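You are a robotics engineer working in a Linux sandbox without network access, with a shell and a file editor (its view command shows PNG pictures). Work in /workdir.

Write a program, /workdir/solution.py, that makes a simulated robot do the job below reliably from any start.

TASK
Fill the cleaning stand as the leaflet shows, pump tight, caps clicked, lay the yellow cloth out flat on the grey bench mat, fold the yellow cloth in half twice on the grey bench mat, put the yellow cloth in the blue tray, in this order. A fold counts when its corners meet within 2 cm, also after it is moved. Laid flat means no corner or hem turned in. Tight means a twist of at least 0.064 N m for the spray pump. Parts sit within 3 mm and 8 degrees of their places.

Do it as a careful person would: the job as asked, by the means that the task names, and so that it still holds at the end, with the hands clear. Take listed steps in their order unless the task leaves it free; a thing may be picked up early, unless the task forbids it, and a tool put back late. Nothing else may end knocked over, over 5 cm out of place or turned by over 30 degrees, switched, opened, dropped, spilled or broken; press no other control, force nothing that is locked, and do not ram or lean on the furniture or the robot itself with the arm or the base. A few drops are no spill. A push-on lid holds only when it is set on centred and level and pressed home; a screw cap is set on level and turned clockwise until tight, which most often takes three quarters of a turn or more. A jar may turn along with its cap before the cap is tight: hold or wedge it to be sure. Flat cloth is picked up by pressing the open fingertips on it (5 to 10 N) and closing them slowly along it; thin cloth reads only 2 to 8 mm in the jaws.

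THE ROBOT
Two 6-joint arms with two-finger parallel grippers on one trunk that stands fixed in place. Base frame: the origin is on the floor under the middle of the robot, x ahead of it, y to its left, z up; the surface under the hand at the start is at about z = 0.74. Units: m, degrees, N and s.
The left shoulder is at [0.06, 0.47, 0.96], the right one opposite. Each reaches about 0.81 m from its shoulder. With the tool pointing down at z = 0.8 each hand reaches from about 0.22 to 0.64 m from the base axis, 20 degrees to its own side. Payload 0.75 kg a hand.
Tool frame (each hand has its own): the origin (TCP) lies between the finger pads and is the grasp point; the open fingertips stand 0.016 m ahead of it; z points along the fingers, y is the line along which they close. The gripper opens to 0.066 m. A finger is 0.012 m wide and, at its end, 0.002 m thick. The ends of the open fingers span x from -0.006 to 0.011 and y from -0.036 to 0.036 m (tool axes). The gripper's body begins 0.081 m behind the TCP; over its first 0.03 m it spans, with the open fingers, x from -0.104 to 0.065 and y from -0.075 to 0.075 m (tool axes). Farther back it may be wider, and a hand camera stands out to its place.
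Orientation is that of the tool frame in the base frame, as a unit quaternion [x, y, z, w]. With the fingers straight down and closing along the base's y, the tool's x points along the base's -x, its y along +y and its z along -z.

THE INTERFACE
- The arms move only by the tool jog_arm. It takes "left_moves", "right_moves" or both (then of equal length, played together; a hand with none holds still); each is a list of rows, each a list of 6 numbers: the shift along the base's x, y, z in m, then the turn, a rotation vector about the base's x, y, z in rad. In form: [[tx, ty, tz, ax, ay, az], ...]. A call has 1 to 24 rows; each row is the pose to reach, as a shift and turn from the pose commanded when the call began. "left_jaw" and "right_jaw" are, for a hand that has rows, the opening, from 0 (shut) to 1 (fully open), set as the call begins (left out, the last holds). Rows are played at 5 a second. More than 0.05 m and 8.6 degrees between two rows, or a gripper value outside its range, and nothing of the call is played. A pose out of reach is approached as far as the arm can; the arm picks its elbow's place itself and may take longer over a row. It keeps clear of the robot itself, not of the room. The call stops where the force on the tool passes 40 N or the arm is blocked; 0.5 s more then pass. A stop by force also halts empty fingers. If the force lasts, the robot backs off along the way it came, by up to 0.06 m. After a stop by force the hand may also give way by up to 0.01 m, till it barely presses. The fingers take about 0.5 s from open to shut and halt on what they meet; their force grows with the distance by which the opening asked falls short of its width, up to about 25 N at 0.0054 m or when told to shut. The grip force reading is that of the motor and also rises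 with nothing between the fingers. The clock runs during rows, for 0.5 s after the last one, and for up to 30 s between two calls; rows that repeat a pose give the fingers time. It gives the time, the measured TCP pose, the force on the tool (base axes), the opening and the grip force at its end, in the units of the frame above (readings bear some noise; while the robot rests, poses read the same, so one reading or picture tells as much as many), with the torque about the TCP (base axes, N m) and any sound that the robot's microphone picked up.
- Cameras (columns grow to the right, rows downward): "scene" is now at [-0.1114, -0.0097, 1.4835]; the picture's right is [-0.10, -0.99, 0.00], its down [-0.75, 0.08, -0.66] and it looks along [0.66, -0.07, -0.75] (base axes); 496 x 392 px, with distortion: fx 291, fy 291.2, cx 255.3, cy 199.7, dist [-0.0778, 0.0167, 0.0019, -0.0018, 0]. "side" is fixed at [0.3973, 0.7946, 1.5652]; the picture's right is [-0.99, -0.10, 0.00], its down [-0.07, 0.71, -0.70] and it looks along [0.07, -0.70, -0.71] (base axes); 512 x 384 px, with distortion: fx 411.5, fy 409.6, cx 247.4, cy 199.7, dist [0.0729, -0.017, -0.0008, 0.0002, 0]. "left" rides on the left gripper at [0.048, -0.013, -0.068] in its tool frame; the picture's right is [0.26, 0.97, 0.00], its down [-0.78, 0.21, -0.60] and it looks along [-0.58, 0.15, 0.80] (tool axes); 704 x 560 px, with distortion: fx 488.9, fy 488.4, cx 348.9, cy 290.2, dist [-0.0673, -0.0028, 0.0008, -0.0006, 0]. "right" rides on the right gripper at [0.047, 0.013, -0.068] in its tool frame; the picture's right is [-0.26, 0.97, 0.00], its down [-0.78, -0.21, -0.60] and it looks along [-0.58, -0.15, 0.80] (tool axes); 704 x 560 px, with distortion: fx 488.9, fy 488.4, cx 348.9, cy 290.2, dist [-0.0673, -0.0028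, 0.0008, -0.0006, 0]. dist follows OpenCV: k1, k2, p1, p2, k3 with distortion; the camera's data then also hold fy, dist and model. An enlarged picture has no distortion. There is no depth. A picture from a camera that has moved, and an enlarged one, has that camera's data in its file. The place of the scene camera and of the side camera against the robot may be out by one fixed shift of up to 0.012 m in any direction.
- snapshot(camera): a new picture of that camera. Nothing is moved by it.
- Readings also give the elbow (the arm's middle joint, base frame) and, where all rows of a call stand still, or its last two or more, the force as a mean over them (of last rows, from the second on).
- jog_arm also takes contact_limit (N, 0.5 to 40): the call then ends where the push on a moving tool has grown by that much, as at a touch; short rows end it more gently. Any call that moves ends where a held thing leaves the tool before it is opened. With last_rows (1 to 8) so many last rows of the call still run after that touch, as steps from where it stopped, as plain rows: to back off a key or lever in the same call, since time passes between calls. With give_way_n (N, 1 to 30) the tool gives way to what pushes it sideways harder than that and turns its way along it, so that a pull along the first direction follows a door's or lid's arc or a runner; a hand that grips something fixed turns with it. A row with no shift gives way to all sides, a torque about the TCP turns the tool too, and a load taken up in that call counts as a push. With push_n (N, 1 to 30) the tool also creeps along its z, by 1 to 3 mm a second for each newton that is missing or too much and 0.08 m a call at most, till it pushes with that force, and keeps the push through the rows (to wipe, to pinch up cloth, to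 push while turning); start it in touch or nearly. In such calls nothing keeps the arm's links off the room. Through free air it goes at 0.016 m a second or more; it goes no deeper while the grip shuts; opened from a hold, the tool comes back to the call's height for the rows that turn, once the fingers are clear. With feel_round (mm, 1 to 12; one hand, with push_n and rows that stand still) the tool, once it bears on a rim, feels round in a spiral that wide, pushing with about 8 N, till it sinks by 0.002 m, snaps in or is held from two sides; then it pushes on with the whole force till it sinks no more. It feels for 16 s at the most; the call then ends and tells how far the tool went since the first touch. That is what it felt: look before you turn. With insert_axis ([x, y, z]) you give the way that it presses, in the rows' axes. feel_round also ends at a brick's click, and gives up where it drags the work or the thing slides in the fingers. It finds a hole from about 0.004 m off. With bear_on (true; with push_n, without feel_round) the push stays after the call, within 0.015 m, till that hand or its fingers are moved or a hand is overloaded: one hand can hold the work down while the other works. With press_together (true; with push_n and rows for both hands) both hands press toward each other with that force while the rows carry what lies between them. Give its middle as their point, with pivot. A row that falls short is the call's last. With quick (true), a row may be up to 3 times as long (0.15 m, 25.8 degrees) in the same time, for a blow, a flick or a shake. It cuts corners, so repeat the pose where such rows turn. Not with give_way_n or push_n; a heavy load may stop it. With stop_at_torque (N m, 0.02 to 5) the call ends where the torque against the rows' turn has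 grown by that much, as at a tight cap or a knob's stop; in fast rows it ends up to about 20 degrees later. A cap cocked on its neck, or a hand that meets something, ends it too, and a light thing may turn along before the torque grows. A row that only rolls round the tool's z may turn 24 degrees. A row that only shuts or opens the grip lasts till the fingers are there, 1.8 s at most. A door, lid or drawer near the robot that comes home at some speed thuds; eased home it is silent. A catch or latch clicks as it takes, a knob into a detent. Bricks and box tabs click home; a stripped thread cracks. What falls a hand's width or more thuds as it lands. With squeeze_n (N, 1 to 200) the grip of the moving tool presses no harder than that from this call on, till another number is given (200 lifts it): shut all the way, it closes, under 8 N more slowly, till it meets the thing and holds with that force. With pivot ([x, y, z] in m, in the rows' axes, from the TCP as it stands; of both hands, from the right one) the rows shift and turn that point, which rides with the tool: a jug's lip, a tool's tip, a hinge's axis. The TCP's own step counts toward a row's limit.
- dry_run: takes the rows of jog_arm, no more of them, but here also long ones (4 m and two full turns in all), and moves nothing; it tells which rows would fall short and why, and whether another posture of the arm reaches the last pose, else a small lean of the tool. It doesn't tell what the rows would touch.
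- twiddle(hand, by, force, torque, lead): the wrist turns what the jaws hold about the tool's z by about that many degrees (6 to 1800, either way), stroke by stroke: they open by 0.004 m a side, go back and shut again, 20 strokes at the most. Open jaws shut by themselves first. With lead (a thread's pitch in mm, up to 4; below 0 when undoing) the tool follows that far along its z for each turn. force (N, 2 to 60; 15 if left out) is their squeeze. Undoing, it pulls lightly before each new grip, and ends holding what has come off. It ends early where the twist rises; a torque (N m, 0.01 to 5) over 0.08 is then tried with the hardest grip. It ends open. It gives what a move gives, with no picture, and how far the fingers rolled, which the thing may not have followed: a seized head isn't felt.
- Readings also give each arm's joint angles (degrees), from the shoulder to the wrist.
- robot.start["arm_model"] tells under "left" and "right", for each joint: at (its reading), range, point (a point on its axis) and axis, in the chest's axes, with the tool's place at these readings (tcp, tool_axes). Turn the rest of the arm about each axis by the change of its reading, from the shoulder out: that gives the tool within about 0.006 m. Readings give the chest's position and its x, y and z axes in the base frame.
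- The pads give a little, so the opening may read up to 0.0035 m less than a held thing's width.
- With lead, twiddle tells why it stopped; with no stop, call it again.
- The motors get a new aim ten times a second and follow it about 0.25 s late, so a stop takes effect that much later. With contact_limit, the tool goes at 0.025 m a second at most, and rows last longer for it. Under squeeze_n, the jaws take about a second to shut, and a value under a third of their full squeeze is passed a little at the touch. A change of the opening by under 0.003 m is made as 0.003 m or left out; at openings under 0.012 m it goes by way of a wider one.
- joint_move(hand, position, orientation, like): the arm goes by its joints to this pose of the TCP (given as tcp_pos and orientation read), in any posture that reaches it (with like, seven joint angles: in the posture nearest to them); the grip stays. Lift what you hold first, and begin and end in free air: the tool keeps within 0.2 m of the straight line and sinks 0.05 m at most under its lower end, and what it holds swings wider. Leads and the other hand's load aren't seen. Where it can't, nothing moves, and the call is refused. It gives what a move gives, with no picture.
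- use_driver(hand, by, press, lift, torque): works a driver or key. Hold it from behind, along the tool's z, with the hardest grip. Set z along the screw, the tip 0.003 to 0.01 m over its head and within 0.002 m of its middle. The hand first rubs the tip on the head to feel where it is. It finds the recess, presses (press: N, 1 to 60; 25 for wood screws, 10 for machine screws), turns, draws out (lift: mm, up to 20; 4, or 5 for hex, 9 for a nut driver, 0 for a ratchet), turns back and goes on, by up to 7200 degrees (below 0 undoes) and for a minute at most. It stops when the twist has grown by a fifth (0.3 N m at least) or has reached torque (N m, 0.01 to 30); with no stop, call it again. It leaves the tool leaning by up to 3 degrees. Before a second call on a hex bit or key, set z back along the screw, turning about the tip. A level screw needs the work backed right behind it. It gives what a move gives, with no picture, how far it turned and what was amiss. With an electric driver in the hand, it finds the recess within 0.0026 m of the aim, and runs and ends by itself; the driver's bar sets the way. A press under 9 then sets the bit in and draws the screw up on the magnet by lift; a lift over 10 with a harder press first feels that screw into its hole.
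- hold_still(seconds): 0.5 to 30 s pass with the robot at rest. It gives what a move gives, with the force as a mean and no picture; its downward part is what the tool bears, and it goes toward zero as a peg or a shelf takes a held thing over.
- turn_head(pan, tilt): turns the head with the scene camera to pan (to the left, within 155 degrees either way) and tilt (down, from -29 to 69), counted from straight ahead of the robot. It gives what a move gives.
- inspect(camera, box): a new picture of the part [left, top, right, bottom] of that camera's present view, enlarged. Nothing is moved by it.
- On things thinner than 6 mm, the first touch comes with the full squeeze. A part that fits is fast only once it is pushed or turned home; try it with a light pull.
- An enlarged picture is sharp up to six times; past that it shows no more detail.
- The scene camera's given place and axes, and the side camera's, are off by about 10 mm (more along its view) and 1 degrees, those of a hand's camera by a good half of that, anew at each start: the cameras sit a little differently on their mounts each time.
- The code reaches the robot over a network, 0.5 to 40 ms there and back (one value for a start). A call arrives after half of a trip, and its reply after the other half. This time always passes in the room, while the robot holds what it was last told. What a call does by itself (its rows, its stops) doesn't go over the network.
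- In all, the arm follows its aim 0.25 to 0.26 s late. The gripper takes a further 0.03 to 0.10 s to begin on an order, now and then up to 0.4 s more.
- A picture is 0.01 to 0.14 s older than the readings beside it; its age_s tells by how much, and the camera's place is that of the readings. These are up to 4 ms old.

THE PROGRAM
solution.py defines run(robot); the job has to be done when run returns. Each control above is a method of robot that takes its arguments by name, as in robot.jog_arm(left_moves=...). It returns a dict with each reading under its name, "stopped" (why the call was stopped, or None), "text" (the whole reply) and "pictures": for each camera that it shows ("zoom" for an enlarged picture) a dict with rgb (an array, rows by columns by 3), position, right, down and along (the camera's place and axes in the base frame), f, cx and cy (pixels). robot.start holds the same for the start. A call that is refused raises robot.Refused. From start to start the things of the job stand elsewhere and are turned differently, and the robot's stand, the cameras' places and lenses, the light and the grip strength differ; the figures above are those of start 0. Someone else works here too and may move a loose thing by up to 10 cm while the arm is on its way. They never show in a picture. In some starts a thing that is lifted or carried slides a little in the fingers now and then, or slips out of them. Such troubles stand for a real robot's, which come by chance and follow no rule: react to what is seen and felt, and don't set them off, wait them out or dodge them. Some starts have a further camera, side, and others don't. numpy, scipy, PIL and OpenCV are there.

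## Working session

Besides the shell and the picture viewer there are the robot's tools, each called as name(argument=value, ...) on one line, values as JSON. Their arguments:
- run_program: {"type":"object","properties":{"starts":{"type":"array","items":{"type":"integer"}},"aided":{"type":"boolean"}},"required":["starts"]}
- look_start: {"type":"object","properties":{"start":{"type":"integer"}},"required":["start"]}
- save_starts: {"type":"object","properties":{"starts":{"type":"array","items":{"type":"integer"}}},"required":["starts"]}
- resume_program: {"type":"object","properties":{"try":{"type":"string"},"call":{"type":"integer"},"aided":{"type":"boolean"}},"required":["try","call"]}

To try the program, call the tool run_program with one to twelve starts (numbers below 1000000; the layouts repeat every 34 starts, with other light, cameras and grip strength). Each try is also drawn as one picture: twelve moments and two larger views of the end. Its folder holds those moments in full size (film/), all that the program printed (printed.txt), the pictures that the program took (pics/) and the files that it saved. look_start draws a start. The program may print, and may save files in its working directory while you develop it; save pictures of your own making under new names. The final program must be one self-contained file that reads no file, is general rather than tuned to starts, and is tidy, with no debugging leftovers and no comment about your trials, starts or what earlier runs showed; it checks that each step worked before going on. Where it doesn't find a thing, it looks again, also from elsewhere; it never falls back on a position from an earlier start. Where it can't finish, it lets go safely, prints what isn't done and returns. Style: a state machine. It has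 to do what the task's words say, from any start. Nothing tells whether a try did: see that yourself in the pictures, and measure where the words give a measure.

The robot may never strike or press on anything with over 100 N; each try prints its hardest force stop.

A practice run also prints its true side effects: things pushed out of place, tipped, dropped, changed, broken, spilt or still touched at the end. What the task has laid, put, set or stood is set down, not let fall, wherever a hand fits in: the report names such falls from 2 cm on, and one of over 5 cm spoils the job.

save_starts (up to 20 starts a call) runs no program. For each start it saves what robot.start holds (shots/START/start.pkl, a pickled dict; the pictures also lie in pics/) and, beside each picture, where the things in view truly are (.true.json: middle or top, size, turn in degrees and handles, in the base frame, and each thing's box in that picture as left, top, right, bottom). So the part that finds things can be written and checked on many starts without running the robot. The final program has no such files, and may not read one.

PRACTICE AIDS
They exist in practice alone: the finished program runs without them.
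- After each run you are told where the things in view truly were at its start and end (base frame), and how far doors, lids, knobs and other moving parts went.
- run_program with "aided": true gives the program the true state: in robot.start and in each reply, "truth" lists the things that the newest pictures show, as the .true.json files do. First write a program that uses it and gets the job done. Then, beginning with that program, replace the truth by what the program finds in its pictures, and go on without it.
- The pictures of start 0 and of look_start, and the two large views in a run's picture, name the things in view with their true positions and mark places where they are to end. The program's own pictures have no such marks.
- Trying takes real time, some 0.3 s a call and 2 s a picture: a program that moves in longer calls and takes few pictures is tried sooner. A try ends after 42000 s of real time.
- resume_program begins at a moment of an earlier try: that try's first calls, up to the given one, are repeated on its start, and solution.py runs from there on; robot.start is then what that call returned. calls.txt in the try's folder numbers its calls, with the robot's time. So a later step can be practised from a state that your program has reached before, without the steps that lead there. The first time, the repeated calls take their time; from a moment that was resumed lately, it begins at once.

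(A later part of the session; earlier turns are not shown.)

```bash
cd /workdir; wc -l parts/* dev/*.py; ls runs | tail -20
```

```text
   209 parts/p00_base.py
    60 parts/p10_kin.py
    80 parts/p20_body.py
   166 parts/p30_calib.py
    62 parts/p31_fingers.py
   197 parts/p40_arm.py
   246 parts/p50_shapes.py
   128 parts/p55_things.py
   192 parts/p60_see.py
   140 parts/p65_bench.py
   143 parts/p70_plan.py
    38 parts/p72_mover.py
   324 parts/p75_stand.py
    87 parts/p80_outline.py
   364 parts/p85_cloth.py
   180 parts/p90_job.py
     7 dev/build.py
    34 dev/dv.py
    33 dev/e1.py
    50 dev/e2.py
    22 dev/e3.py
    54 dev/e4.py
    72 dev/e5.py
    17 dev/e6.py
    17 dev/e7.py
    69 dev/e_cloth.py
    24 dev/e_common.py
    23 dev/e_probe.py
    29 dev/fit1.py
    41 dev/fit2.py
    32 dev/harness.py
    25 dev/kin.py
    52 dev/lib0.py
    12 dev/mk.py
    15 dev/mont.py
    16 dev/replay.py
    73 dev/sfm.py
    13 dev/t_a.py
    17 dev/t_cal.py
    12 dev/t_cl0.py
    10 dev/t_cl1.py
    31 dev/t_col.py
    29 dev/t_cplan.py
    28 dev/t_design.py
    38 dev/t_det.py
    11 dev/t_exp.py
    21 dev/t_f.py
    25 dev/t_fing.py
    19 dev/t_fing2.py
    19 dev/t_grip.py
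    24 dev/t_k.py
    11 dev/t_lay.py
    12 dev/t_lf.py
    12 dev/t_log.py
    24 dev/t_out.py
    10 dev/t_p2.py
    12 dev/t_p3.py
    41 dev/t_plan.py
    15 dev/t_prof.py
    36 dev/t_prof2.py
    45 dev/t_prof3.py
    30 dev/t_prof4.py
     8 dev/t_q.py
    18 dev/t_r8.py
    18 dev/t_surv.py
    23 dev/t_tau.py
     6 dev/t_tz.py
    15 dev/t_x.py
    16 dev/tab.py
  3982 total
010_start33
010_start5
010_start8
011_start25
012_start10
012_start25
012_start33
012_start53
012_start68
012_start71
012_start8
012_start90
013_start1
013_start10
013_start15
013_start16
013_start25
013_start38
013_start71
013_start8
```

```bash
cd /workdir; cat parts/p00_base.py parts/p10_kin.py parts/p20_body.py
```

```text
"""Fill the cleaning stand, then flatten, fold and put away the yellow cloth.

The program calibrates both arms and the cameras against each other, finds every thing by
fitting its shape to the pictures, and works through the job as a state machine in which
each state checks its own result. Lengths are in metres, angles in radians.
"""
import itertools
from collections import Counter

import cv2
import numpy as np
from scipy import ndimage
from scipy.optimize import least_squares
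from scipy.spatial import cKDTree
from scipy.spatial.transform import Rotation

MM = 1e-3
DEG = np.pi / 180
UP = np.array([0.0, 0.0, 1.0])
TABLE = 0.74
HANDS = ("left", "right")


class Trouble(Exception):
    """A step did not work out; the state machine looks again and retries it."""


def note(*words):
    """Report progress."""
    print(*words)


def probe(*words):
    pass


# ---------------------------------------------------------------- geometry

def unit(v):
    v = np.asarray(v, float)
    return v / np.maximum(np.linalg.norm(v, axis=-1, keepdims=True), 1e-12)


def length(v):
    return np.linalg.norm(v, axis=-1)


def wrap(angle):
    return (angle + np.pi) % (2 * np.pi) - np.pi


def heading(angle):
    return np.array([np.cos(angle), np.sin(angle), 0.0])


def bearing(v):
    return np.arctan2(v[1], v[0])


def at_height(point, z):
    return np.array([point[0], point[1], z])


def rot_y(a):
    c, s = np.cos(a), np.sin(a)
    return np.array([[c, 0, s], [0, 1, 0], [-s, 0, c]])


def rot_z(a):
    c, s = np.cos(a), np.sin(a)
    return np.array([[c, -s, 0], [s, c, 0], [0, 0, 1]])


def turn(rotvec):
    return cv2.Rodrigues(np.asarray(rotvec, float))[0]


def rotvec_of(matrix):
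    return Rotation.from_matrix(matrix).as_rotvec()


def turn_between(a, b):
    """The shortest rotation that takes direction a to direction b."""
    axis = np.cross(a, b)
    return turn(unit(axis) * np.arctan2(length(axis), np.dot(a, b)))


def angle_between(a, b):
    return np.arctan2(length(np.cross(a, b)), np.dot(a, b))


def across(axis):
    """Two unit vectors at right angles to the axis and to each other."""
    first = unit(np.cross(axis, UP if abs(axis[2]) < 0.9 else [1.0, 0.0, 0.0]))
    return first, np.cross(axis, first)


def frame_along(way):
    return np.c_[(*across(unit(way)), unit(way))]


def tool_down(yaw, tilt=0.0):
    """Fingers down, leaning by tilt toward the heading yaw, along which the camera looks."""
    return rot_z(yaw) @ rot_y(-tilt) @ np.diag([-1.0, 1.0, -1.0])


class Pose:
    """A place p and the axes R, as columns."""

    def __init__(self, p, R):
        self.p = np.array(p, float)
        self.R = np.array(R, float)

    def __mul__(self, other):
        return Pose(self.p + self.R @ other.p, self.R @ other.R)

    def inverse(self):
        return Pose(-self.R.T @ self.p, self.R.T)

    def world(self, points):
        return np.asarray(points) @ self.R.T + self.p

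    def local(self, points):
        return (np.asarray(points) - self.p) @ self.R

    def shifted(self, shift):
        return Pose(self.p + shift, self.R)

    def nudged(self, six):
        """Shifted and turned along its own axes."""
        return self * Pose(six[:3], turn(six[3:]))

    def offset_to(self, other):
        """The shift and the rotation vector that lead to the other pose, in base axes."""
        return np.r_[other.p - self.p, rotvec_of(other.R @ self.R.T)]

    def toward(self, other, share):
        step = self.offset_to(other) * share
        return Pose(self.p + step[:3], turn(step[3:]) @ self.R)


# ---------------------------------------------------------------- pictures

class View:
    """A picture with the camera that took it: its lens, its pose, and the reading that this is based on."""

    def __init__(self, picture, camera, basis, pose):
        self.rgb, self.camera, self.basis, self.pose = picture["rgb"], camera, basis, pose
        self.postures = {}
        self.focal = np.array([picture["f"], picture.get("fy", picture["f"])], float)
        self.centre = np.array([picture["cx"], picture["cy"]], float)
        self.dist = np.array(picture.get("dist", np.zeros(5)), float)
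        self.size = np.array(self.rgb.shape[1::-1])
        self.hidden = np.zeros(self.rgb.shape[:2], bool)
        self.cache = {}

    def project(self, points):
        local = self.pose.local(points)
        flat = local[..., :2] / np.maximum(local[..., 2:], 1e-5)
        if self.dist.any():
            k1, k2, p1, p2, k3 = self.dist
            near = np.clip(flat, -1.1, 1.1)
            x, y = near[..., 0], near[..., 1]
            r2 = x * x + y * y
            gain = r2 * (k1 + r2 * (k2 + r2 * k3))
            flat = flat + np.stack([x * gain + 2 * p1 * x * y + p2 * (r2 + 2 * x * x),
                                    y * gain + 2 * p2 * x * y + p1 * (r2 + 2 * y * y)], -1)
        return flat * self.focal + self.centre

    def undistort(self, pixels):
        flat = (np.asarray(pixels, float) - self.centre) / self.focal
        if not self.dist.any() or not flat.size:
            return flat
        return cv2.undistortPointsIter(flat.reshape(-1, 1, 2), np.eye(3), self.dist, None, None,
                                       (3, 12, 1e-7)).reshape(flat.shape)

    def rays(self, pixels):
        flat = self.undistort(pixels)
        return unit(np.concatenate([flat, np.ones_like(flat[..., :1])], -1) @ self.pose.R.T)

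    def on_level(self, pixels, z):
        """Where the rays through these pixels meet the height z."""
        rays = self.rays(pixels)
        return self.pose.p + rays * ((z - self.pose.p[2]) / np.minimum(rays[..., 2], -0.15))[..., None]

    def shows(self, pixels, margin=0):
        """Which pixels lie in the picture and are not hidden by the robot."""
        inside = ((pixels >= margin) & (pixels <= self.size - 1 - margin)).all(-1)
        return inside & ~self.pick(self.hidden, pixels)

    def pick(self, image, pixels):
        at = np.clip(np.rint(pixels), 0, self.size - 1).astype(int)
        return image[at[..., 1], at[..., 0]]

    def pixel_size(self, point):
        return length(point - self.pose.p) / self.focal[0]


def sample(image, pixels):
    """The image's values at an array (rows, columns, 2) of places between pixels."""
    at = np.ascontiguousarray(pixels, np.float32)
    return cv2.remap(image, at, None, cv2.INTER_LINEAR, borderMode=cv2.BORDER_REPLICATE)


def given_pose(picture):
    u, _, v = np.linalg.svd(np.c_[picture["right"], picture["down"], picture["along"]])
    return Pose(picture["position"], u @ v)


# ---------------------------------------------------------------- the arms' build

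SHOULDER = {"left": np.array([0.06, 0.47, 0.96]), "right": np.array([0.06, -0.47, 0.96])}
UPPER_ARM, FOREARM, WRIST_TO_TCP = 0.30585, 0.3, 0.2
ELBOW_CRANK = 11.23 * DEG
JAW_SPAN = 0.066
CAMERA_MOUNT = {
    "left": Pose([0.0476, -0.0126, -0.0685], turn(np.array([-31.15, -23.96, 72.43]) * DEG)),
    "right": Pose([0.0476, 0.0126, -0.0683], turn(np.array([-25.63, -33.39, 100.81]) * DEG)),
}


def chain(hand, q):
    """The elbow, the wrist, the tool's pose and the joints' axes at the joint angles q."""
    waist = rot_z(q[0])
    upper = waist @ rot_y(q[1])
    fore = upper @ rot_y(q[2])
    rolled = fore @ rot_z(q[3])
    tool = rolled @ rot_y(q[4]) @ rot_z(q[5])
    elbow = SHOULDER[hand] + upper[:, 2] * UPPER_ARM
    wrist = elbow + fore[:, 2] * FOREARM
    axes = np.array([UP, waist[:, 1], waist[:, 1], fore[:, 2], rolled[:, 1], tool[:, 2]])
    return elbow, wrist, Pose(wrist + tool[:, 2] * WRIST_TO_TCP, tool), axes


def forward(hand, q):
    return chain(hand, q)[2]


def jacobian(hand, q):
    elbow, wrist, tool, axes = chain(hand, q)
    pivots = np.array([SHOULDER[hand], SHOULDER[hand], elbow, wrist, wrist, wrist])
    return np.r_[np.cross(axes, tool.p - pivots).T, axes.T]


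def inverse(hand, pose):
    """Joint angles for a tool pose, elbow up; the arm is straight where it falls short."""
    to_wrist = pose.p - pose.R[:, 2] * WRIST_TO_TCP - SHOULDER[hand]
    cosine = (to_wrist @ to_wrist - UPPER_ARM ** 2 - FOREARM ** 2) / (2 * UPPER_ARM * FOREARM)
    elbow = np.arccos(min(1.0, max(-1.0, cosine)))
    waist = bearing(to_wrist)
    shoulder = (np.arctan2(np.hypot(*to_wrist[:2]), to_wrist[2])
                - np.arctan2(FOREARM * np.sin(elbow), UPPER_ARM + FOREARM * np.cos(elbow)))
    m = (rot_z(waist) @ rot_y(shoulder + elbow)).T @ pose.R
    return np.array([waist, shoulder, elbow, np.arctan2(m[1, 2], m[0, 2]),
                     np.arccos(min(1.0, max(-1.0, m[2, 2]))), np.arctan2(m[2, 1], -m[2, 0])])


def read_joints(hand, reply):
    """The motors' angles, from the joint readings and the tool pose reading together."""
    a = np.array(reply[hand + "_joint angles"]) * DEG
    side = -1 if hand == "left" else 1
    q = np.array([side * a[0], a[1] + ELBOW_CRANK, a[3] - ELBOW_CRANK, side * a[4], a[5], side * a[6]])
    read = Pose(reply[hand + "_tcp_pos"], Rotation.from_quat(reply[hand + "_orientation"]).as_matrix())
    weights = np.repeat([1 / (0.25 * MM), 1 / (0.06 * DEG)], 3)
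    rows = np.r_[jacobian(hand, q) * weights[:, None], np.eye(6) / (0.03 * DEG)]
    misses = np.r_[forward(hand, q).offset_to(read) * weights, np.zeros(6)]
    return q + np.linalg.lstsq(rows, misses, rcond=None)[0]


# ---------------------------------------------------------------- the gripper's bulk

FINGER_SECTIONS = np.array([[16.3, -2, 9, 2], [-10, -11.5, 13, 14.5], [-45, -24, 19, 26], [-77, -22, 18, 22]]) * MM
GRIPPER_BOXES = np.array([[[-28, 28], [-75, 75], [-108, -77]], [[-108, -28], [-22, 22], [-135, -98]],
                          [[28, 66], [-27, 27], [-92, -67]], [[-38, 38], [-38, 38], [-228, -108]]]) * MM
FINGERTIP = np.array([0.0035, 0.0, 0.016])


def finger_pieces(width):
    """Both fingers as lists of eight corners, in the tool's axes."""
    return [np.array([[x, side * (width / 2 + y), z] for z, *xs, thick in FINGER_SECTIONS[k:k + 2]
                      for x in xs for y in (0, thick)]) for k in range(3) for side in (-1, 1)]


def body_pieces():
    return [np.array(list(itertools.product(*box))) for box in GRIPPER_BOXES]


def skin(corners, spacing):
    """Points all over the surface of a piece with eight corners."""
    cube = corners.reshape(2, 2, 2, 3)
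    shares = [np.linspace(0, 1, int(length(np.diff(cube, axis=k)).max() / spacing) + 2) for k in range(3)]
    grid = np.stack(np.meshgrid(*shares, indexing="ij"), -1).reshape(-1, 3)
    grid = grid[((grid == 0) | (grid == 1)).any(1)]
    weights = np.stack([1 - grid, grid], -1)
    return np.einsum("ni,nj,nk,ijkc->nc", weights[:, 0], weights[:, 1], weights[:, 2], cube)


BODY_SKIN = np.concatenate([skin(piece, 0.02) for piece in body_pieces()])
FINGER_SKIN = np.concatenate([skin(piece, 0.007 + 0.002 * k) for k, piece in enumerate(finger_pieces(0.002))])


def finger_skin(width):
    return FINGER_SKIN + np.outer(np.sign(FINGER_SKIN[:, 1]), [0, width / 2 - 0.001, 0])


def link_piece(start, end, radius):
    first, second = across(unit(end - start))
    return np.array([p + radius * (a * first + b * second) for p in (start, end) for a in (-1, 1) for b in (-1, 1)])


FOREARM_SKIN = skin(link_piece(np.zeros(3), UP * FOREARM, 0.034), 0.05)


def arm_pieces(hand, q, width):
    """The fingers, the gripper's body, the forearm and the upper arm, in base axes."""
    elbow, wrist, tool, _ = chain(hand, q)
    return ([tool.world(piece) for piece in finger_pieces(width) + body_pieces()]
            + [link_piece(elbow, wrist, 0.036), link_piece(SHOULDER[hand], elbow, 0.05)])


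def arm_skin(hand, pose, width):
    """Points on the fingers, then on the gripper's body and the forearm, with the tool at this pose."""
    elbow, wrist, _, _ = chain(hand, inverse(hand, pose))
    return np.r_[pose.world(np.r_[finger_skin(width), BODY_SKIN]), Pose(wrist, frame_along(elbow - wrist)).world(FOREARM_SKIN)]


def hide_pieces(view, pieces):
    """Mark the pixels that these convex pieces cover."""
    cover = np.zeros(view.hidden.shape, np.uint8)
    for piece in pieces:
        local = view.pose.local(skin(piece, 0.03))
        local = local[unit(local)[:, 2] > 0.25]
        if len(local) > 2:
            cv2.fillConvexPoly(cover, cv2.convexHull(np.rint(view.project(view.pose.world(local))).astype(np.int32)), 1)
    view.hidden = cv2.dilate(cover, np.ones((5, 5), np.uint8)) > 0


def within_reach(hand, pose, bend=16 * DEG):
    """Whether the joints can take the tool there, with some room to their limits."""
    q = inverse(hand, pose)
    return (q[1] < 79 * DEG and bend < q[2] < 136 * DEG and abs(q[3]) < 150 * DEG
            and 10 * DEG < q[4] < 120 * DEG and abs(q[5]) < 166 * DEG)


def fingertip_drop(R, width):
    """How far the fingertips reach below the TCP."""
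    return -(np.concatenate(finger_pieces(width)[:2]) @ R[2]).min()
```

```bash
cd /workdir; cat parts/p40_arm.py
```

```text
# ---------------------------------------------------------------- moving the arms

ROW_SHIFT, ROW_TURN, MOST_ROWS = 0.048, 8.3 * DEG, 24
COMPLIANCE = np.array([0.25, 0.14, 0.13, 0.8, 0.8, 5.0]) * DEG  # of each joint, per N m


def straight(hand, start, end, step):
    """Poses on the straight way, turning the way round that the wrist can go."""
    move = start.offset_to(end)
    if length(move[3:]) > 1.5:
        halfway = forward(hand, (inverse(hand, start) + inverse(hand, end)) / 2).R
        move[3:] = min(move[3:], move[3:] - 2 * np.pi * unit(move[3:]),
                       key=lambda way: length(rotvec_of(turn(way / 2) @ start.R @ halfway.T)))
    return [Pose(start.p + move[:3] * s, turn(move[3:] * s) @ start.R) for s in eased(move, step)]


def by_joints(hand, start, end, step):
    """Poses on the way on which all joints turn evenly."""
    first, last = inverse(hand, start), inverse(hand, end)
    move = np.r_[start.offset_to(end)[:3], (last - first)[3:] * 1.2]
    return [forward(hand, first + (last - first) * s) for s in eased(move, step)]


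def eased(move, step):
    """The shares of a move that its rows reach; a fast move ends on a short row."""
    rows = max(length(move[:3]) / step, length(move[3:]) / (7.5 * DEG))
    count = max(1, int(np.ceil(rows)))
    shares = np.arange(1, count + 1) / count
    return np.r_[shares[:-1], 1 - 0.2 / count, 1] if rows > 0.5 and step > 0.015 else shares


class Arm:
    """One arm: where it truly is, and how far its soft, rubbing joints have to be led."""

    def __init__(self, hand, calibration, reply):
        self.hand = hand
        self.calibration = calibration
        self.read(reply)
        self.aim = self.q.copy()
        self.lean = np.zeros(6)
        self.anchored = False

    def read(self, reply):
        self.q = read_joints(self.hand, reply)
        self.width = reply[self.hand + "_grip_width"]
        self.force = np.array(reply[self.hand + "_contact_force"])

    @property
    def pose(self):
        return forward(self.hand, self.q + self.calibration.offsets(self.hand))

    def give(self, q):
        """How far each joint sags under its aim, and the half width of its friction band."""
        _, wrist, tool, axes = chain(self.hand, q)
        lever = (length((wrist - SHOULDER[self.hand])[:2]) + length((tool.p - SHOULDER[self.hand])[:2])) / 2
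        hanging = -np.cross(axes[3:5], tool.p - wrist)[:, 2]
        sag = np.array([0, 3.0 * lever - 0.15, 0.4, 1.7 * hanging[0], 1.7 * hanging[1] - 0.05, 0])
        band = np.array([0.2, 0.45 + 1.6 * lever, 0.5, 0.35, 0.3, 0.3])
        return sag * DEG, band * DEG

    def aims_along(self, poses):
        """Joint aims that lead the true tool through the poses."""
        aims, place = [], self.q.copy()
        for pose in poses:
            q = inverse(self.hand, pose) - self.calibration.offsets(self.hand)
            sag, band = self.give(q)
            moves = np.abs(q - place) > 0.25 * DEG
            self.lean = np.where(moves, np.sign(q - place), self.lean * [0.5, 1, 0.8, 0.5, 0.5, 0.5])
            place = np.where(moves, q, place)
            aims.append(q - sag + self.lean * band)
        return aims

    def poised(self, way):
        """The joint aims at which the arm rests where it is, just short of pushing that way."""
        sag, band = self.give(self.q)
        return self.q - sag + 0.7 * band * np.tanh(20 * way @ jacobian(self.hand, self.q)[:3])

    def pushing(self, force):
        """The change of the joints' aims that makes a blocked tool push with that force."""
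        return COMPLIANCE * (force @ jacobian(self.hand, self.q)[:3])


class Cell:
    """The robot with both arms and its cameras."""

    def __init__(self, robot):
        self.robot = robot
        self.calibration = Calibration()
        self.arms = {hand: Arm(hand, self.calibration, robot.start) for hand in HANDS}
        self.lens = dict(robot.start["pictures"])
        self.heard = ""

    def call(self, control, **arguments):
        try:
            reply = getattr(self.robot, control)(**arguments)
        except self.robot.Refused as refusal:
            raise Trouble(f"{control} was refused: {refusal}") from refusal
        for arm in self.arms.values():
            if arm.hand + "_tcp_pos" in reply:
                arm.read(reply)
        self.heard += reply["text"]
        return reply

    def anchor(self, hand, pose):
        """Go there by the joints, through free air; afterwards the commanded pose is known."""
        arm = self.arms[hand]
        aim = arm.aims_along([pose])[-1]
        commanded = forward(hand, aim)
        self.call("joint_move", hand=hand, position=commanded.p.tolist(),
                  orientation=Rotation.from_matrix(commanded.R).as_quat().tolist())
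        arm.aim, arm.anchored = aim, True

    def play(self, aims, jaws=None, **options):
        """Send joint aims, a list for each hand, as rows; returns why the robot stopped, if it did."""
        count = max(len(own) for own in aims.values())
        rows = {hand: [self.arms[hand].aim] for hand in aims}
        for k in range(count):
            ends = {hand: own[min(k, len(own) - 1)] for hand, own in aims.items()}
            steps = [forward(hand, rows[hand][-1]).offset_to(forward(hand, ends[hand])) for hand in aims]
            parts = int(max(max(length(s[:3]) / ROW_SHIFT, length(s[3:]) / ROW_TURN) for s in steps)) + 1
            for hand in aims:
                rows[hand] += list(np.linspace(rows[hand][-1], ends[hand], parts + 1)[1:])
        pending = {hand: own[1:] for hand, own in rows.items()}
        stopped = None
        while any(pending.values()) and not stopped:
            arguments = dict(options)
            for hand in aims:
                arm, batch = self.arms[hand], pending[hand][:MOST_ROWS]
                start = forward(hand, arm.aim)
                arguments[hand + "_moves"] = [start.offset_to(forward(hand, aim)).tolist() for aim in batch]
                if jaws and hand in jaws:
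                    arguments[hand + "_jaw"] = float(np.clip(jaws[hand] / JAW_SPAN, 0, 1))
                arm.aim, pending[hand] = batch[-1], pending[hand][MOST_ROWS:]
            stopped = self.call("jog_arm", **arguments)["stopped"]
        if stopped:
            for hand in aims:
                self.lose_anchor(hand)
        return stopped

    def lose_anchor(self, hand):
        """The robot has changed the arm's aim by itself, to about where the arm is."""
        arm = self.arms[hand]
        arm.aim, arm.anchored = arm.q.copy(), False

    def follow(self, paths, jaws=None, **options):
        """Lead the hands through lists of true poses."""
        stopped = self.play({hand: self.arms[hand].aims_along(path) for hand, path in paths.items()}, jaws, **options)
        if stopped:
            raise Trouble("the move was stopped: " + stopped)

    def move(self, hand, pose, step=0.04, jaw=None, **options):
        self.move_both({hand: pose}, step, None if jaw is None else {hand: jaw}, **options)

    def move_both(self, poses, step=0.04, jaws=None, **options):
        self.follow({hand: straight(hand, self.arms[hand].pose, pose, step) for hand, pose in poses.items()}, jaws, **options)

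    def grip(self, jaws, rows=1, **options):
        """Stand still while the fingers go to these openings."""
        self.play({hand: [self.arms[hand].aim] * rows for hand in jaws}, jaws, **options)

    def view(self, camera, around=None, margin=0.0):
        """A new picture, or the part of it around some points, enlarged, with a margin in metres."""
        if around is None:
            picture = self.lens[camera] = self.call("snapshot", camera=camera)["pictures"][camera]
        else:
            whole, points = self.placed(camera, self.lens[camera]), np.reshape(around, (-1, 3))
            pixels = whole.project(points)
            half = np.ptp(pixels, axis=0) / 2 + margin / whole.pixel_size(points.mean(0))
            half = whole.size * np.clip((half / whole.size).max(), 1 / 12, 0.5)
            middle = np.clip((pixels.min(0) + pixels.max(0)) / 2, half, whole.size - half)
            box = np.rint(np.r_[middle - half, middle + half]).astype(int).tolist()
            picture = self.call("inspect", camera=camera, box=box)["pictures"]["zoom"]
        view = self.placed(camera, picture)
        view.postures = {hand: (arm.q, arm.width) for hand, arm in self.arms.items()}
        self.hide_arms(view)
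        return view

    def placed(self, camera, picture):
        basis = given_pose(picture) if camera == "scene" else self.arms[camera].q
        return View(picture, camera, basis, self.calibration.camera_pose(camera, basis))

    def hide_arms(self, view):
        pieces = []
        for hand, (q, width) in view.postures.items():
            pieces += arm_pieces(hand, q + self.calibration.offsets(hand), width)[:6 if hand == view.camera else None]
        hide_pieces(view, pieces)


def looking_at(hand, place, yaw, target):
    """The tool pose at this place whose camera has the target between and above the fingers."""
    pose = Pose(place, tool_down(yaw))
    for _ in range(3):
        camera = pose * CAMERA_MOUNT[hand]
        pose.R = turn_between(camera.R @ unit([0, -0.08, 1]), unit(target - camera.p)) @ pose.R
    return pose
```

```bash
cd /workdir; cat parts/p65_bench.py parts/p70_plan.py parts/p72_mover.py
```

```text
# ---------------------------------------------------------------- the bench

PARKED = {"left": Pose([0.22, 0.56, 1.05], tool_down(0)), "right": Pose([0.24, -0.52, 1.05], tool_down(0))}
# Viewpoints round the stand: x from the stand, y, z and the hand's yaw in degrees.
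VIEWPOINTS = {"left": [(-0.20, 0.46, 0.97, -50), (-0.30, 0.34, 1.03, -80), (-0.26, 0.17, 0.96, -5),
                       (-0.08, 0.10, 0.96, 60), (-0.07, 0.34, 0.99, -55)],
              "right": [(-0.07, -0.12, 0.96, 40), (-0.08, -0.12, 1.08, 120), (-0.07, -0.30, 0.96, 120),
                        (-0.23, -0.30, 1.02, 30), (-0.29, -0.14, 0.98, 70)]}
PLATFORM_EDGE = np.array([0.178, 0.862])  # x and z of the upper front edge of the robot's body
IN_REACH = np.min([length((CELLS - SHOULDER[hand])[..., :2]) for hand in HANDS], 0) < 0.76


class Bench:
    """Where the things on the bench are, and how much room there is between them."""

    def __init__(self, cell):
        self.cell = cell
        self.things = {}
        self.mounted = set()
        self.mat = np.ones(CELLS.shape[:2], bool)
        self.heap = np.zeros(CELLS.shape[:2])

    def survey(self):
        """Look round the stand with all cameras, calibrate them, and find everything."""
        cell = self.cell
        cell.call("turn_head", pan=3, tilt=50)
        wide = cell.view("scene")
        guesses = likely_poses(FIXTURES["stand"][1], [wide], find_mat([wide]), 1)
        if not guesses:
            raise Trouble("the stand is not in sight")
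        stand = guesses[0][1].p + UP * 0.03
        views = [cell.view("scene", stand + [-0.1, 0, 0], 0.27), cell.view("scene", stand + [0.1, -0.04, 0.08], 0.22)]
        views += self.look_round(stand)
        support = cell.calibration.solve(views)
        if any(sum(count >= 12 for view, count in zip(views, support) if view.camera == camera) < least
               for camera, least in (("scene", 1), ("left", 3), ("right", 3))):
            raise Trouble("the cameras do not see enough of the same features")
        wide.pose = cell.calibration.camera_pose("scene", wide.basis)
        for view in views + [wide]:
            cell.hide_arms(view)
        self.mat = find_mat([wide])
        self.things = {"leaflet": find_leaflet(cell.calibration.landmarks, at_height(stand, TABLE), self.mat, wide)}
        views += self.overview()
        for name in list(FIXTURES) + list(PARTS):
            if not self.locate(name, views) and name in ("stand", "tray"):
                raise Trouble(f"the {name} is not in sight")

    def look_round(self, target):
        """Pictures of a place from both hands' cameras, taken from all sides."""
        cell, views = self.cell, []
        for spots in zip(*VIEWPOINTS.values()):
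            cell.move_both({hand: looking_at(hand, [min(target[0], 0.62) + x, y, z], yaw * DEG, target + [0.02, 0, 0.02])
                            for hand, (x, y, z, yaw) in zip(VIEWPOINTS, spots)}, 0.045, dict.fromkeys(HANDS, JAW_SPAN))
            views += [cell.view(hand) for hand in HANDS]
        cell.move_both(PARKED, 0.045)
        return views

    def mat_point(self, ahead, right):
        """The point of the mat that far from its near left corner."""
        cells = CELLS[self.mat]
        return np.array([cells[:, 0].min() + ahead, cells[:, 1].max() - right, TABLE])

    def overview(self):
        """Enlarged pictures of the whole mat; they also tell where the cloth lies."""
        views = [self.cell.view("scene", self.mat_point(0.21, right), 0.2) for right in (0.17, 0.46, 0.72)]
        self.mark_cloth(views)
        return views

    def mark_cloth(self, views):
        cloth = ndimage.binary_opening(votes(views, CELLS, 8, 0, "yellow") > 0.4)
        self.heap = np.minimum(0.006 * cloth + ndimage.distance_transform_edt(cloth) * CELL, 0.055)

    def open_cells(self, but):
        """The cells on and beside the mat on which no other thing is known to stand."""
        allowed = ndimage.binary_dilation(self.mat, iterations=4) & IN_REACH
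        for name, thing in self.things.items():
            if name == "leaflet":
                local = thing.pose.local(CELLS)
                allowed &= (local[..., 2] > 0) | (np.abs(local[..., 1]) > LEAFLET.size[1] / 2)
            elif name != but and {name, but} - {"block", "post", "dust brush"}:
                allowed &= ~ndimage.binary_fill_holes(thing.distance(CELLS + UP * 0.011) < 0.004)
        return allowed

    def others(self, *but):
        return [thing for name, thing in self.things.items() if name not in but]

    def locate(self, name, views):
        """Search the views for a thing, in each way that it may rest; returns whether it was found."""
        shape, *rests = FIXTURES[name] if name in FIXTURES else (PARTS[name].shape, *PARTS[name].rests)
        allowed, matches = self.open_cells(name), []
        for rest in rests:
            colour, edges, thing = search(shape, rest, views, allowed, self.others(name, "post"))
            if colour > 0.2 and edges > 0.33 or name == "tray" and colour > 0.4:
                matches.append((edges * colour ** 0.3, thing))
                if edges > 0.6:
                    break
        if not matches:
            self.things.pop(name, None)
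            return False
        thing = self.things[name] = max(matches, key=lambda match: match[0])[1]
        if name == "dust brush" and "block" in self.things and "post" not in self.things:
            block = self.things["block"].pose.p
            self.things["post"] = Thing(POST, Pose(at_height(2 * block - thing.pose.p, TABLE), np.eye(3)))
        return True

    def forget(self, name):
        self.things.pop(name, None)
        self.mounted.discard(name)

    def refresh(self, more_views=()):
        """Check that the loose parts are where they were, and search for those that are not."""
        views = self.overview() + list(more_views)
        for name in [name for name in PARTS if name in self.things and name not in self.mounted]:
            thing, others = Thing(PARTS[name].shape, self.things[name].pose), self.others(name)
            share = colour_share(name, thing, views, others)
            if share is not None and share < 0.3 and fit_edges(thing, views, table_freedom(thing, 2 * MM), others) < 0.45:
                del self.things[name]
        for name in PARTS:
            if name not in self.things:
                self.locate(name, views)

    def room(self, points, ignore=()):
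        """How far each of the points keeps from the things and the robot's body."""
        heap = cell_values(self.heap, points) * ("cloth" not in ignore)
        room = np.where(heap > 0, np.maximum(points[:, 2] - TABLE - heap, 0.004), 1.0)
        room = np.minimum(room, length(np.maximum(points[:, ::2] - PLATFORM_EDGE, 0)))
        for name, thing in self.things.items():
            if name not in ignore:
                room = np.minimum(room, thing.distance(points))
        return room

    def arm_room(self, hand, pose, width, ignore=()):
        """How far the arm keeps from everything; the fingers may come nearer than the rest, and reach the table."""
        points = arm_skin(hand, pose, width)
        fingers, rest = points[:len(FINGER_SKIN)], points[len(FINGER_SKIN):]
        rest = rest[(rest[:, 2] < TABLE + 0.18) | (self.things["leaflet"].distance(rest) < 0.05)]
        room = min(self.room(fingers, ignore).min(), 3 * (fingers[:, 2].min() - TABLE) + 0.008)
        return min(room, self.room(rest, ignore).min() - 0.006, rest[:, 2].min() - TABLE - 0.01) if len(rest) else room


# ---------------------------------------------------------------- planning grips and routes

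HOVER = Pose([0.018, 0, -0.06], np.eye(3))
PICKING_GAPS, LEAVING_GAPS = (0.02, 0.008), (0.009,)
LEAST_ROOM, GOOD_ROOM = 0.0005, 0.012


def posture_cost(hand, pose):
    """How awkward the arm's posture is, counted like degrees of lean."""
    q = inverse(hand, pose) / DEG
    return abs(q[5]) / 20 + abs(q[3]) / 8 + max(0, 36 - q[2]) * 0.7 + max(0, q[4] - 105)


def pulled_in(hand, pose):
    """The pose, brought toward the shoulder if the arm falls short of it."""
    inward = unit((SHOULDER[hand] - pose.p) * [1, 1, 0])
    for shift in np.arange(0, 0.15, 0.005):
        if inverse(hand, pose.shifted(inward * shift))[2] > 20 * DEG:
            break
    return pose.shifted(inward * shift)


class Stance:
    """A tool pose round a part, with the gap that the open fingers leave, and what it costs."""

    def __init__(self, cost, tool=None, gap=0.0):
        self.cost, self.tool, self.gap = cost, tool, gap


class Transfer:
    """A way to take a part from one pose to another."""

    def __init__(self, cost, hand, grip, pick, place):
        self.cost, self.hand, self.grip, self.pick, self.place = cost + pick.cost + place.cost, hand, grip, pick, place


def grips_between(name, start, end, mounting):
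    """The grips, with their costs, that may serve to take a part from one pose to the other."""
    part, upright = PARTS[name], [abs(pose.R[2, 2]) > 0.7 for pose in (start, end)]
    if all(upright):
        leans = [(abs(lean) * (1 if lean >= 0 else 1.5), lean) for lean in range(-40, 41, 5)]
    elif any(upright):
        leans = [(abs(size - 46) + 12 * (lean > 0), lean) for size in range(38, 71, 8) for lean in (-size, size)]
    else:
        leans = [(abs(size - 90), lean) for size in (66, 90, 110) for lean in (-size, size)]
    grips = []
    for k, (height, ahead) in enumerate(part.grips[:1 if mounting else None]):
        if not all(upright):
            ahead = max(ahead, 0.018 - part.shape.radius_at(height))
        grips += [(cost + 15 * k, Grip(name, lean * DEG, height, ahead)) for cost, lean in leans]
    return sorted(grips, key=lambda pair: pair[0])


class Planner:
    """Finds grips and routes that the arms can reach and that keep clear of the things."""

    def __init__(self, bench):
        self.bench = bench

    def stance(self, hand, grip, pose, gaps, rise, worst=np.inf, base=None):
        """The best stance round the axis of a part at that pose, which has to go up or down by rise there."""
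        if abs(pose.R[2, 2]) > 0.7:
            rolls = [(0, roll) for roll in np.arange(0, 360, 12) * DEG]
        else:
            upward = bearing(pose.R.T @ UP * np.sign(-grip.held.R[2, 0]))
            rolls = [(abs(off) * 0.7, upward + off * DEG) for off in (-30, -15, 0, 15, 30)]
        tools = [(cost, pose * Pose(np.zeros(3), rot_z(roll)) * grip.held.inverse()) for cost, roll in rolls]
        tools = [(cost + posture_cost(hand, tool), tool) for cost, tool in tools if tool.R[2, 2] < -0.3 and all(
            within_reach(hand, near) for near in (tool, tool.shifted(UP * rise), tool * HOVER))]
        best, ignore = Stance(worst), [grip.name, base]
        for (cost, tool), gap in itertools.product(sorted(tools, key=lambda pair: pair[0]), gaps):
            cost += (gaps[0] - gap) / MM
            if cost < best.cost:
                room = GOOD_ROOM
                for near in (tool, tool.toward(tool * HOVER, 0.4), tool * HOVER, tool.shifted(UP * rise)):
                    room = room if room < LEAST_ROOM else min(room, self.bench.arm_room(hand, near, grip.opening(gap), ignore))
                cost += 30 * (1 - room / GOOD_ROOM) + 40 * (room < 0.003)
                if room >= LEAST_ROOM and cost < best.cost:
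                    best = Stance(cost, tool, gap)
        return best

    def transfer(self, name, start, end, rise, worst=np.inf):
        """The best single transfer of a part between two poses, or None; it has a rise where it is mounted."""
        best, base = None, MOUNTS[name][0] if rise and MOUNTS[name][0] in PARTS else None
        for (cost, grip), hand in itertools.product(grips_between(name, start, end, rise > 0), HANDS):
            limit = (best.cost if best else worst) - cost
            if limit > 0:
                place = self.stance(hand, grip, end, LEAVING_GAPS, rise + 0.025, limit, base)
                pick = place.tool and self.stance(hand, grip, start, PICKING_GAPS, 0.03, limit - place.cost)
                if pick and pick.tool:
                    best = Transfer(cost, hand, grip, pick, place)
        return best

    def free_spots(self, name):
        """Roomy places on the mat that both hands reach, the nearest to the stand first."""
        bench = self.bench
        cells = CELLS[::8, ::8][ndimage.binary_erosion(bench.mat & (bench.heap == 0), iterations=10)[::8, ::8]]
        cells = cells[(bench.room(cells + UP * 0.02, [name]) > 0.055) & (cells[:, 0] > 0.27)]
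        far = np.max([length((cells - SHOULDER[hand])[:, :2]) for hand in HANDS], 0)
        return cells[np.argsort(far + 0.3 * length(cells - bench.things["stand"].pose.p))]

    def relay(self, name, start, end, rise):
        """The first of two transfers by way of a free spot on the mat, or None."""
        rest, best = PARTS[name].rests[0 if name != "dust brush" else 1], None
        for spot in self.free_spots(name)[:40:4]:
            for yaw in rest.yaws[::4]:
                between = Pose(spot, rot_z(yaw)) * rest.pose
                second = self.transfer(name, between, end, rise, best.cost if best else np.inf)
                first = second and self.transfer(name, start, between, 0, best.cost - second.cost if best else np.inf)
                if first:
                    first.cost += second.cost
                    best = first
            if best and best.cost < 70:
                break
        return best

    def route(self, hand, start, goal, width, load=None, step=0.04):
        """Poses that go up as far as is needed, across, and down to the goal; load is the grip on a part."""
        cargo = load.held.world(load.part.skin) if load else np.zeros((0, 3))
        ignore, lowest = [load.name] if load else [], np.r_[cargo, finger_skin(width)]

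        def room(pose):
            own = self.bench.arm_room(hand, pose, width, ignore)
            return min(own, self.bench.room(pose.world(cargo), ignore).min(), pose.world(cargo)[:, 2].min() - TABLE) if load else own

        at_ends = [min(room(pose), 0.016) - 0.003 for pose in (start, goal)]
        for level in np.arange(0.02, 0.3, 0.02):
            tops = [pulled_in(hand, pose.shifted(UP * max(0, TABLE + level - pose.world(lowest)[:, 2].min())))
                    for pose in (start, goal)]
            if any(room(pose) < least for end, top, least in zip((start, goal), tops, at_ends)
                   for pose in straight(hand, end, top, 0.015)):
                continue
            for way in (straight, by_joints):
                probes = way(hand, *tops, 0.015)
                if all(within_reach(hand, pose, 10 * DEG) for pose in probes) and all(
                        room(pose) > min(0.016, *(least + 0.4 * length(pose.p - end.p) for end, least in zip((start, goal), at_ends)))
                        for pose in probes):
                    legs = [straight(hand, start, tops[0], 0.03), way(hand, *tops, step), straight(hand, tops[1], goal, 0.03)]
                    return [leg for leg, (a, b) in zip(legs, ((start, tops[0]), tops, (tops[1], goal)))
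                            if leg is legs[1] or length(a.p - b.p) > 0.002]
        raise Trouble(f"the {hand} hand finds no clear route")


class Mover:
    """Takes the hands through free air."""

    def __init__(self, bench):
        self.bench, self.cell, self.planner = bench, bench.cell, Planner(bench)

    def travel(self, goals, width=None, load=None):
        """Go to a pose for each hand, on a clear route; load is the grip on a part that comes along."""
        arms, paths = self.cell.arms, {}
        for hand, goal in goals.items():
            legs = self.planner.route(hand, arms[hand].pose, goal, max(arms[hand].width, width or 0), load)
            paths[hand] = [pose for leg in legs for pose in leg + leg[-1:]][:-1]
        self.cell.follow(paths, None if width is None else dict.fromkeys(goals, width))
        for hand, goal in goals.items():
            if length(arms[hand].pose.p - goal.p) > 0.009:
                self.cell.anchor(hand, goal)
            if length(arms[hand].pose.p - goal.p) > 0.014:
                raise Trouble(f"the {hand} hand falls short")

    def park(self, hands=HANDS):
        away = {hand: PARKED[hand] for hand in hands if length(self.cell.arms[hand].pose.p - PARKED[hand].p) > 0.03}
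        if away:
            self.travel(away)

    def withdraw(self, hand):
        """Take an empty hand up and away, from wherever it has come to a stop."""
        arm = self.cell.arms[hand]
        if length(arm.pose.p - PARKED[hand].p) > 0.03:
            high = pulled_in(hand, (arm.pose * HOVER).shifted(UP * max(0, TABLE + 0.15 - arm.pose.p[2])))
            self.cell.play({hand: arm.aims_along(straight(hand, arm.pose, arm.pose * HOVER, 0.012)
                                                 + straight(hand, arm.pose * HOVER, high, 0.025))})
            self.cell.anchor(hand, high)
            try:
                self.park([hand])
            except Trouble:
                self.cell.anchor(hand, PARKED[hand])
```

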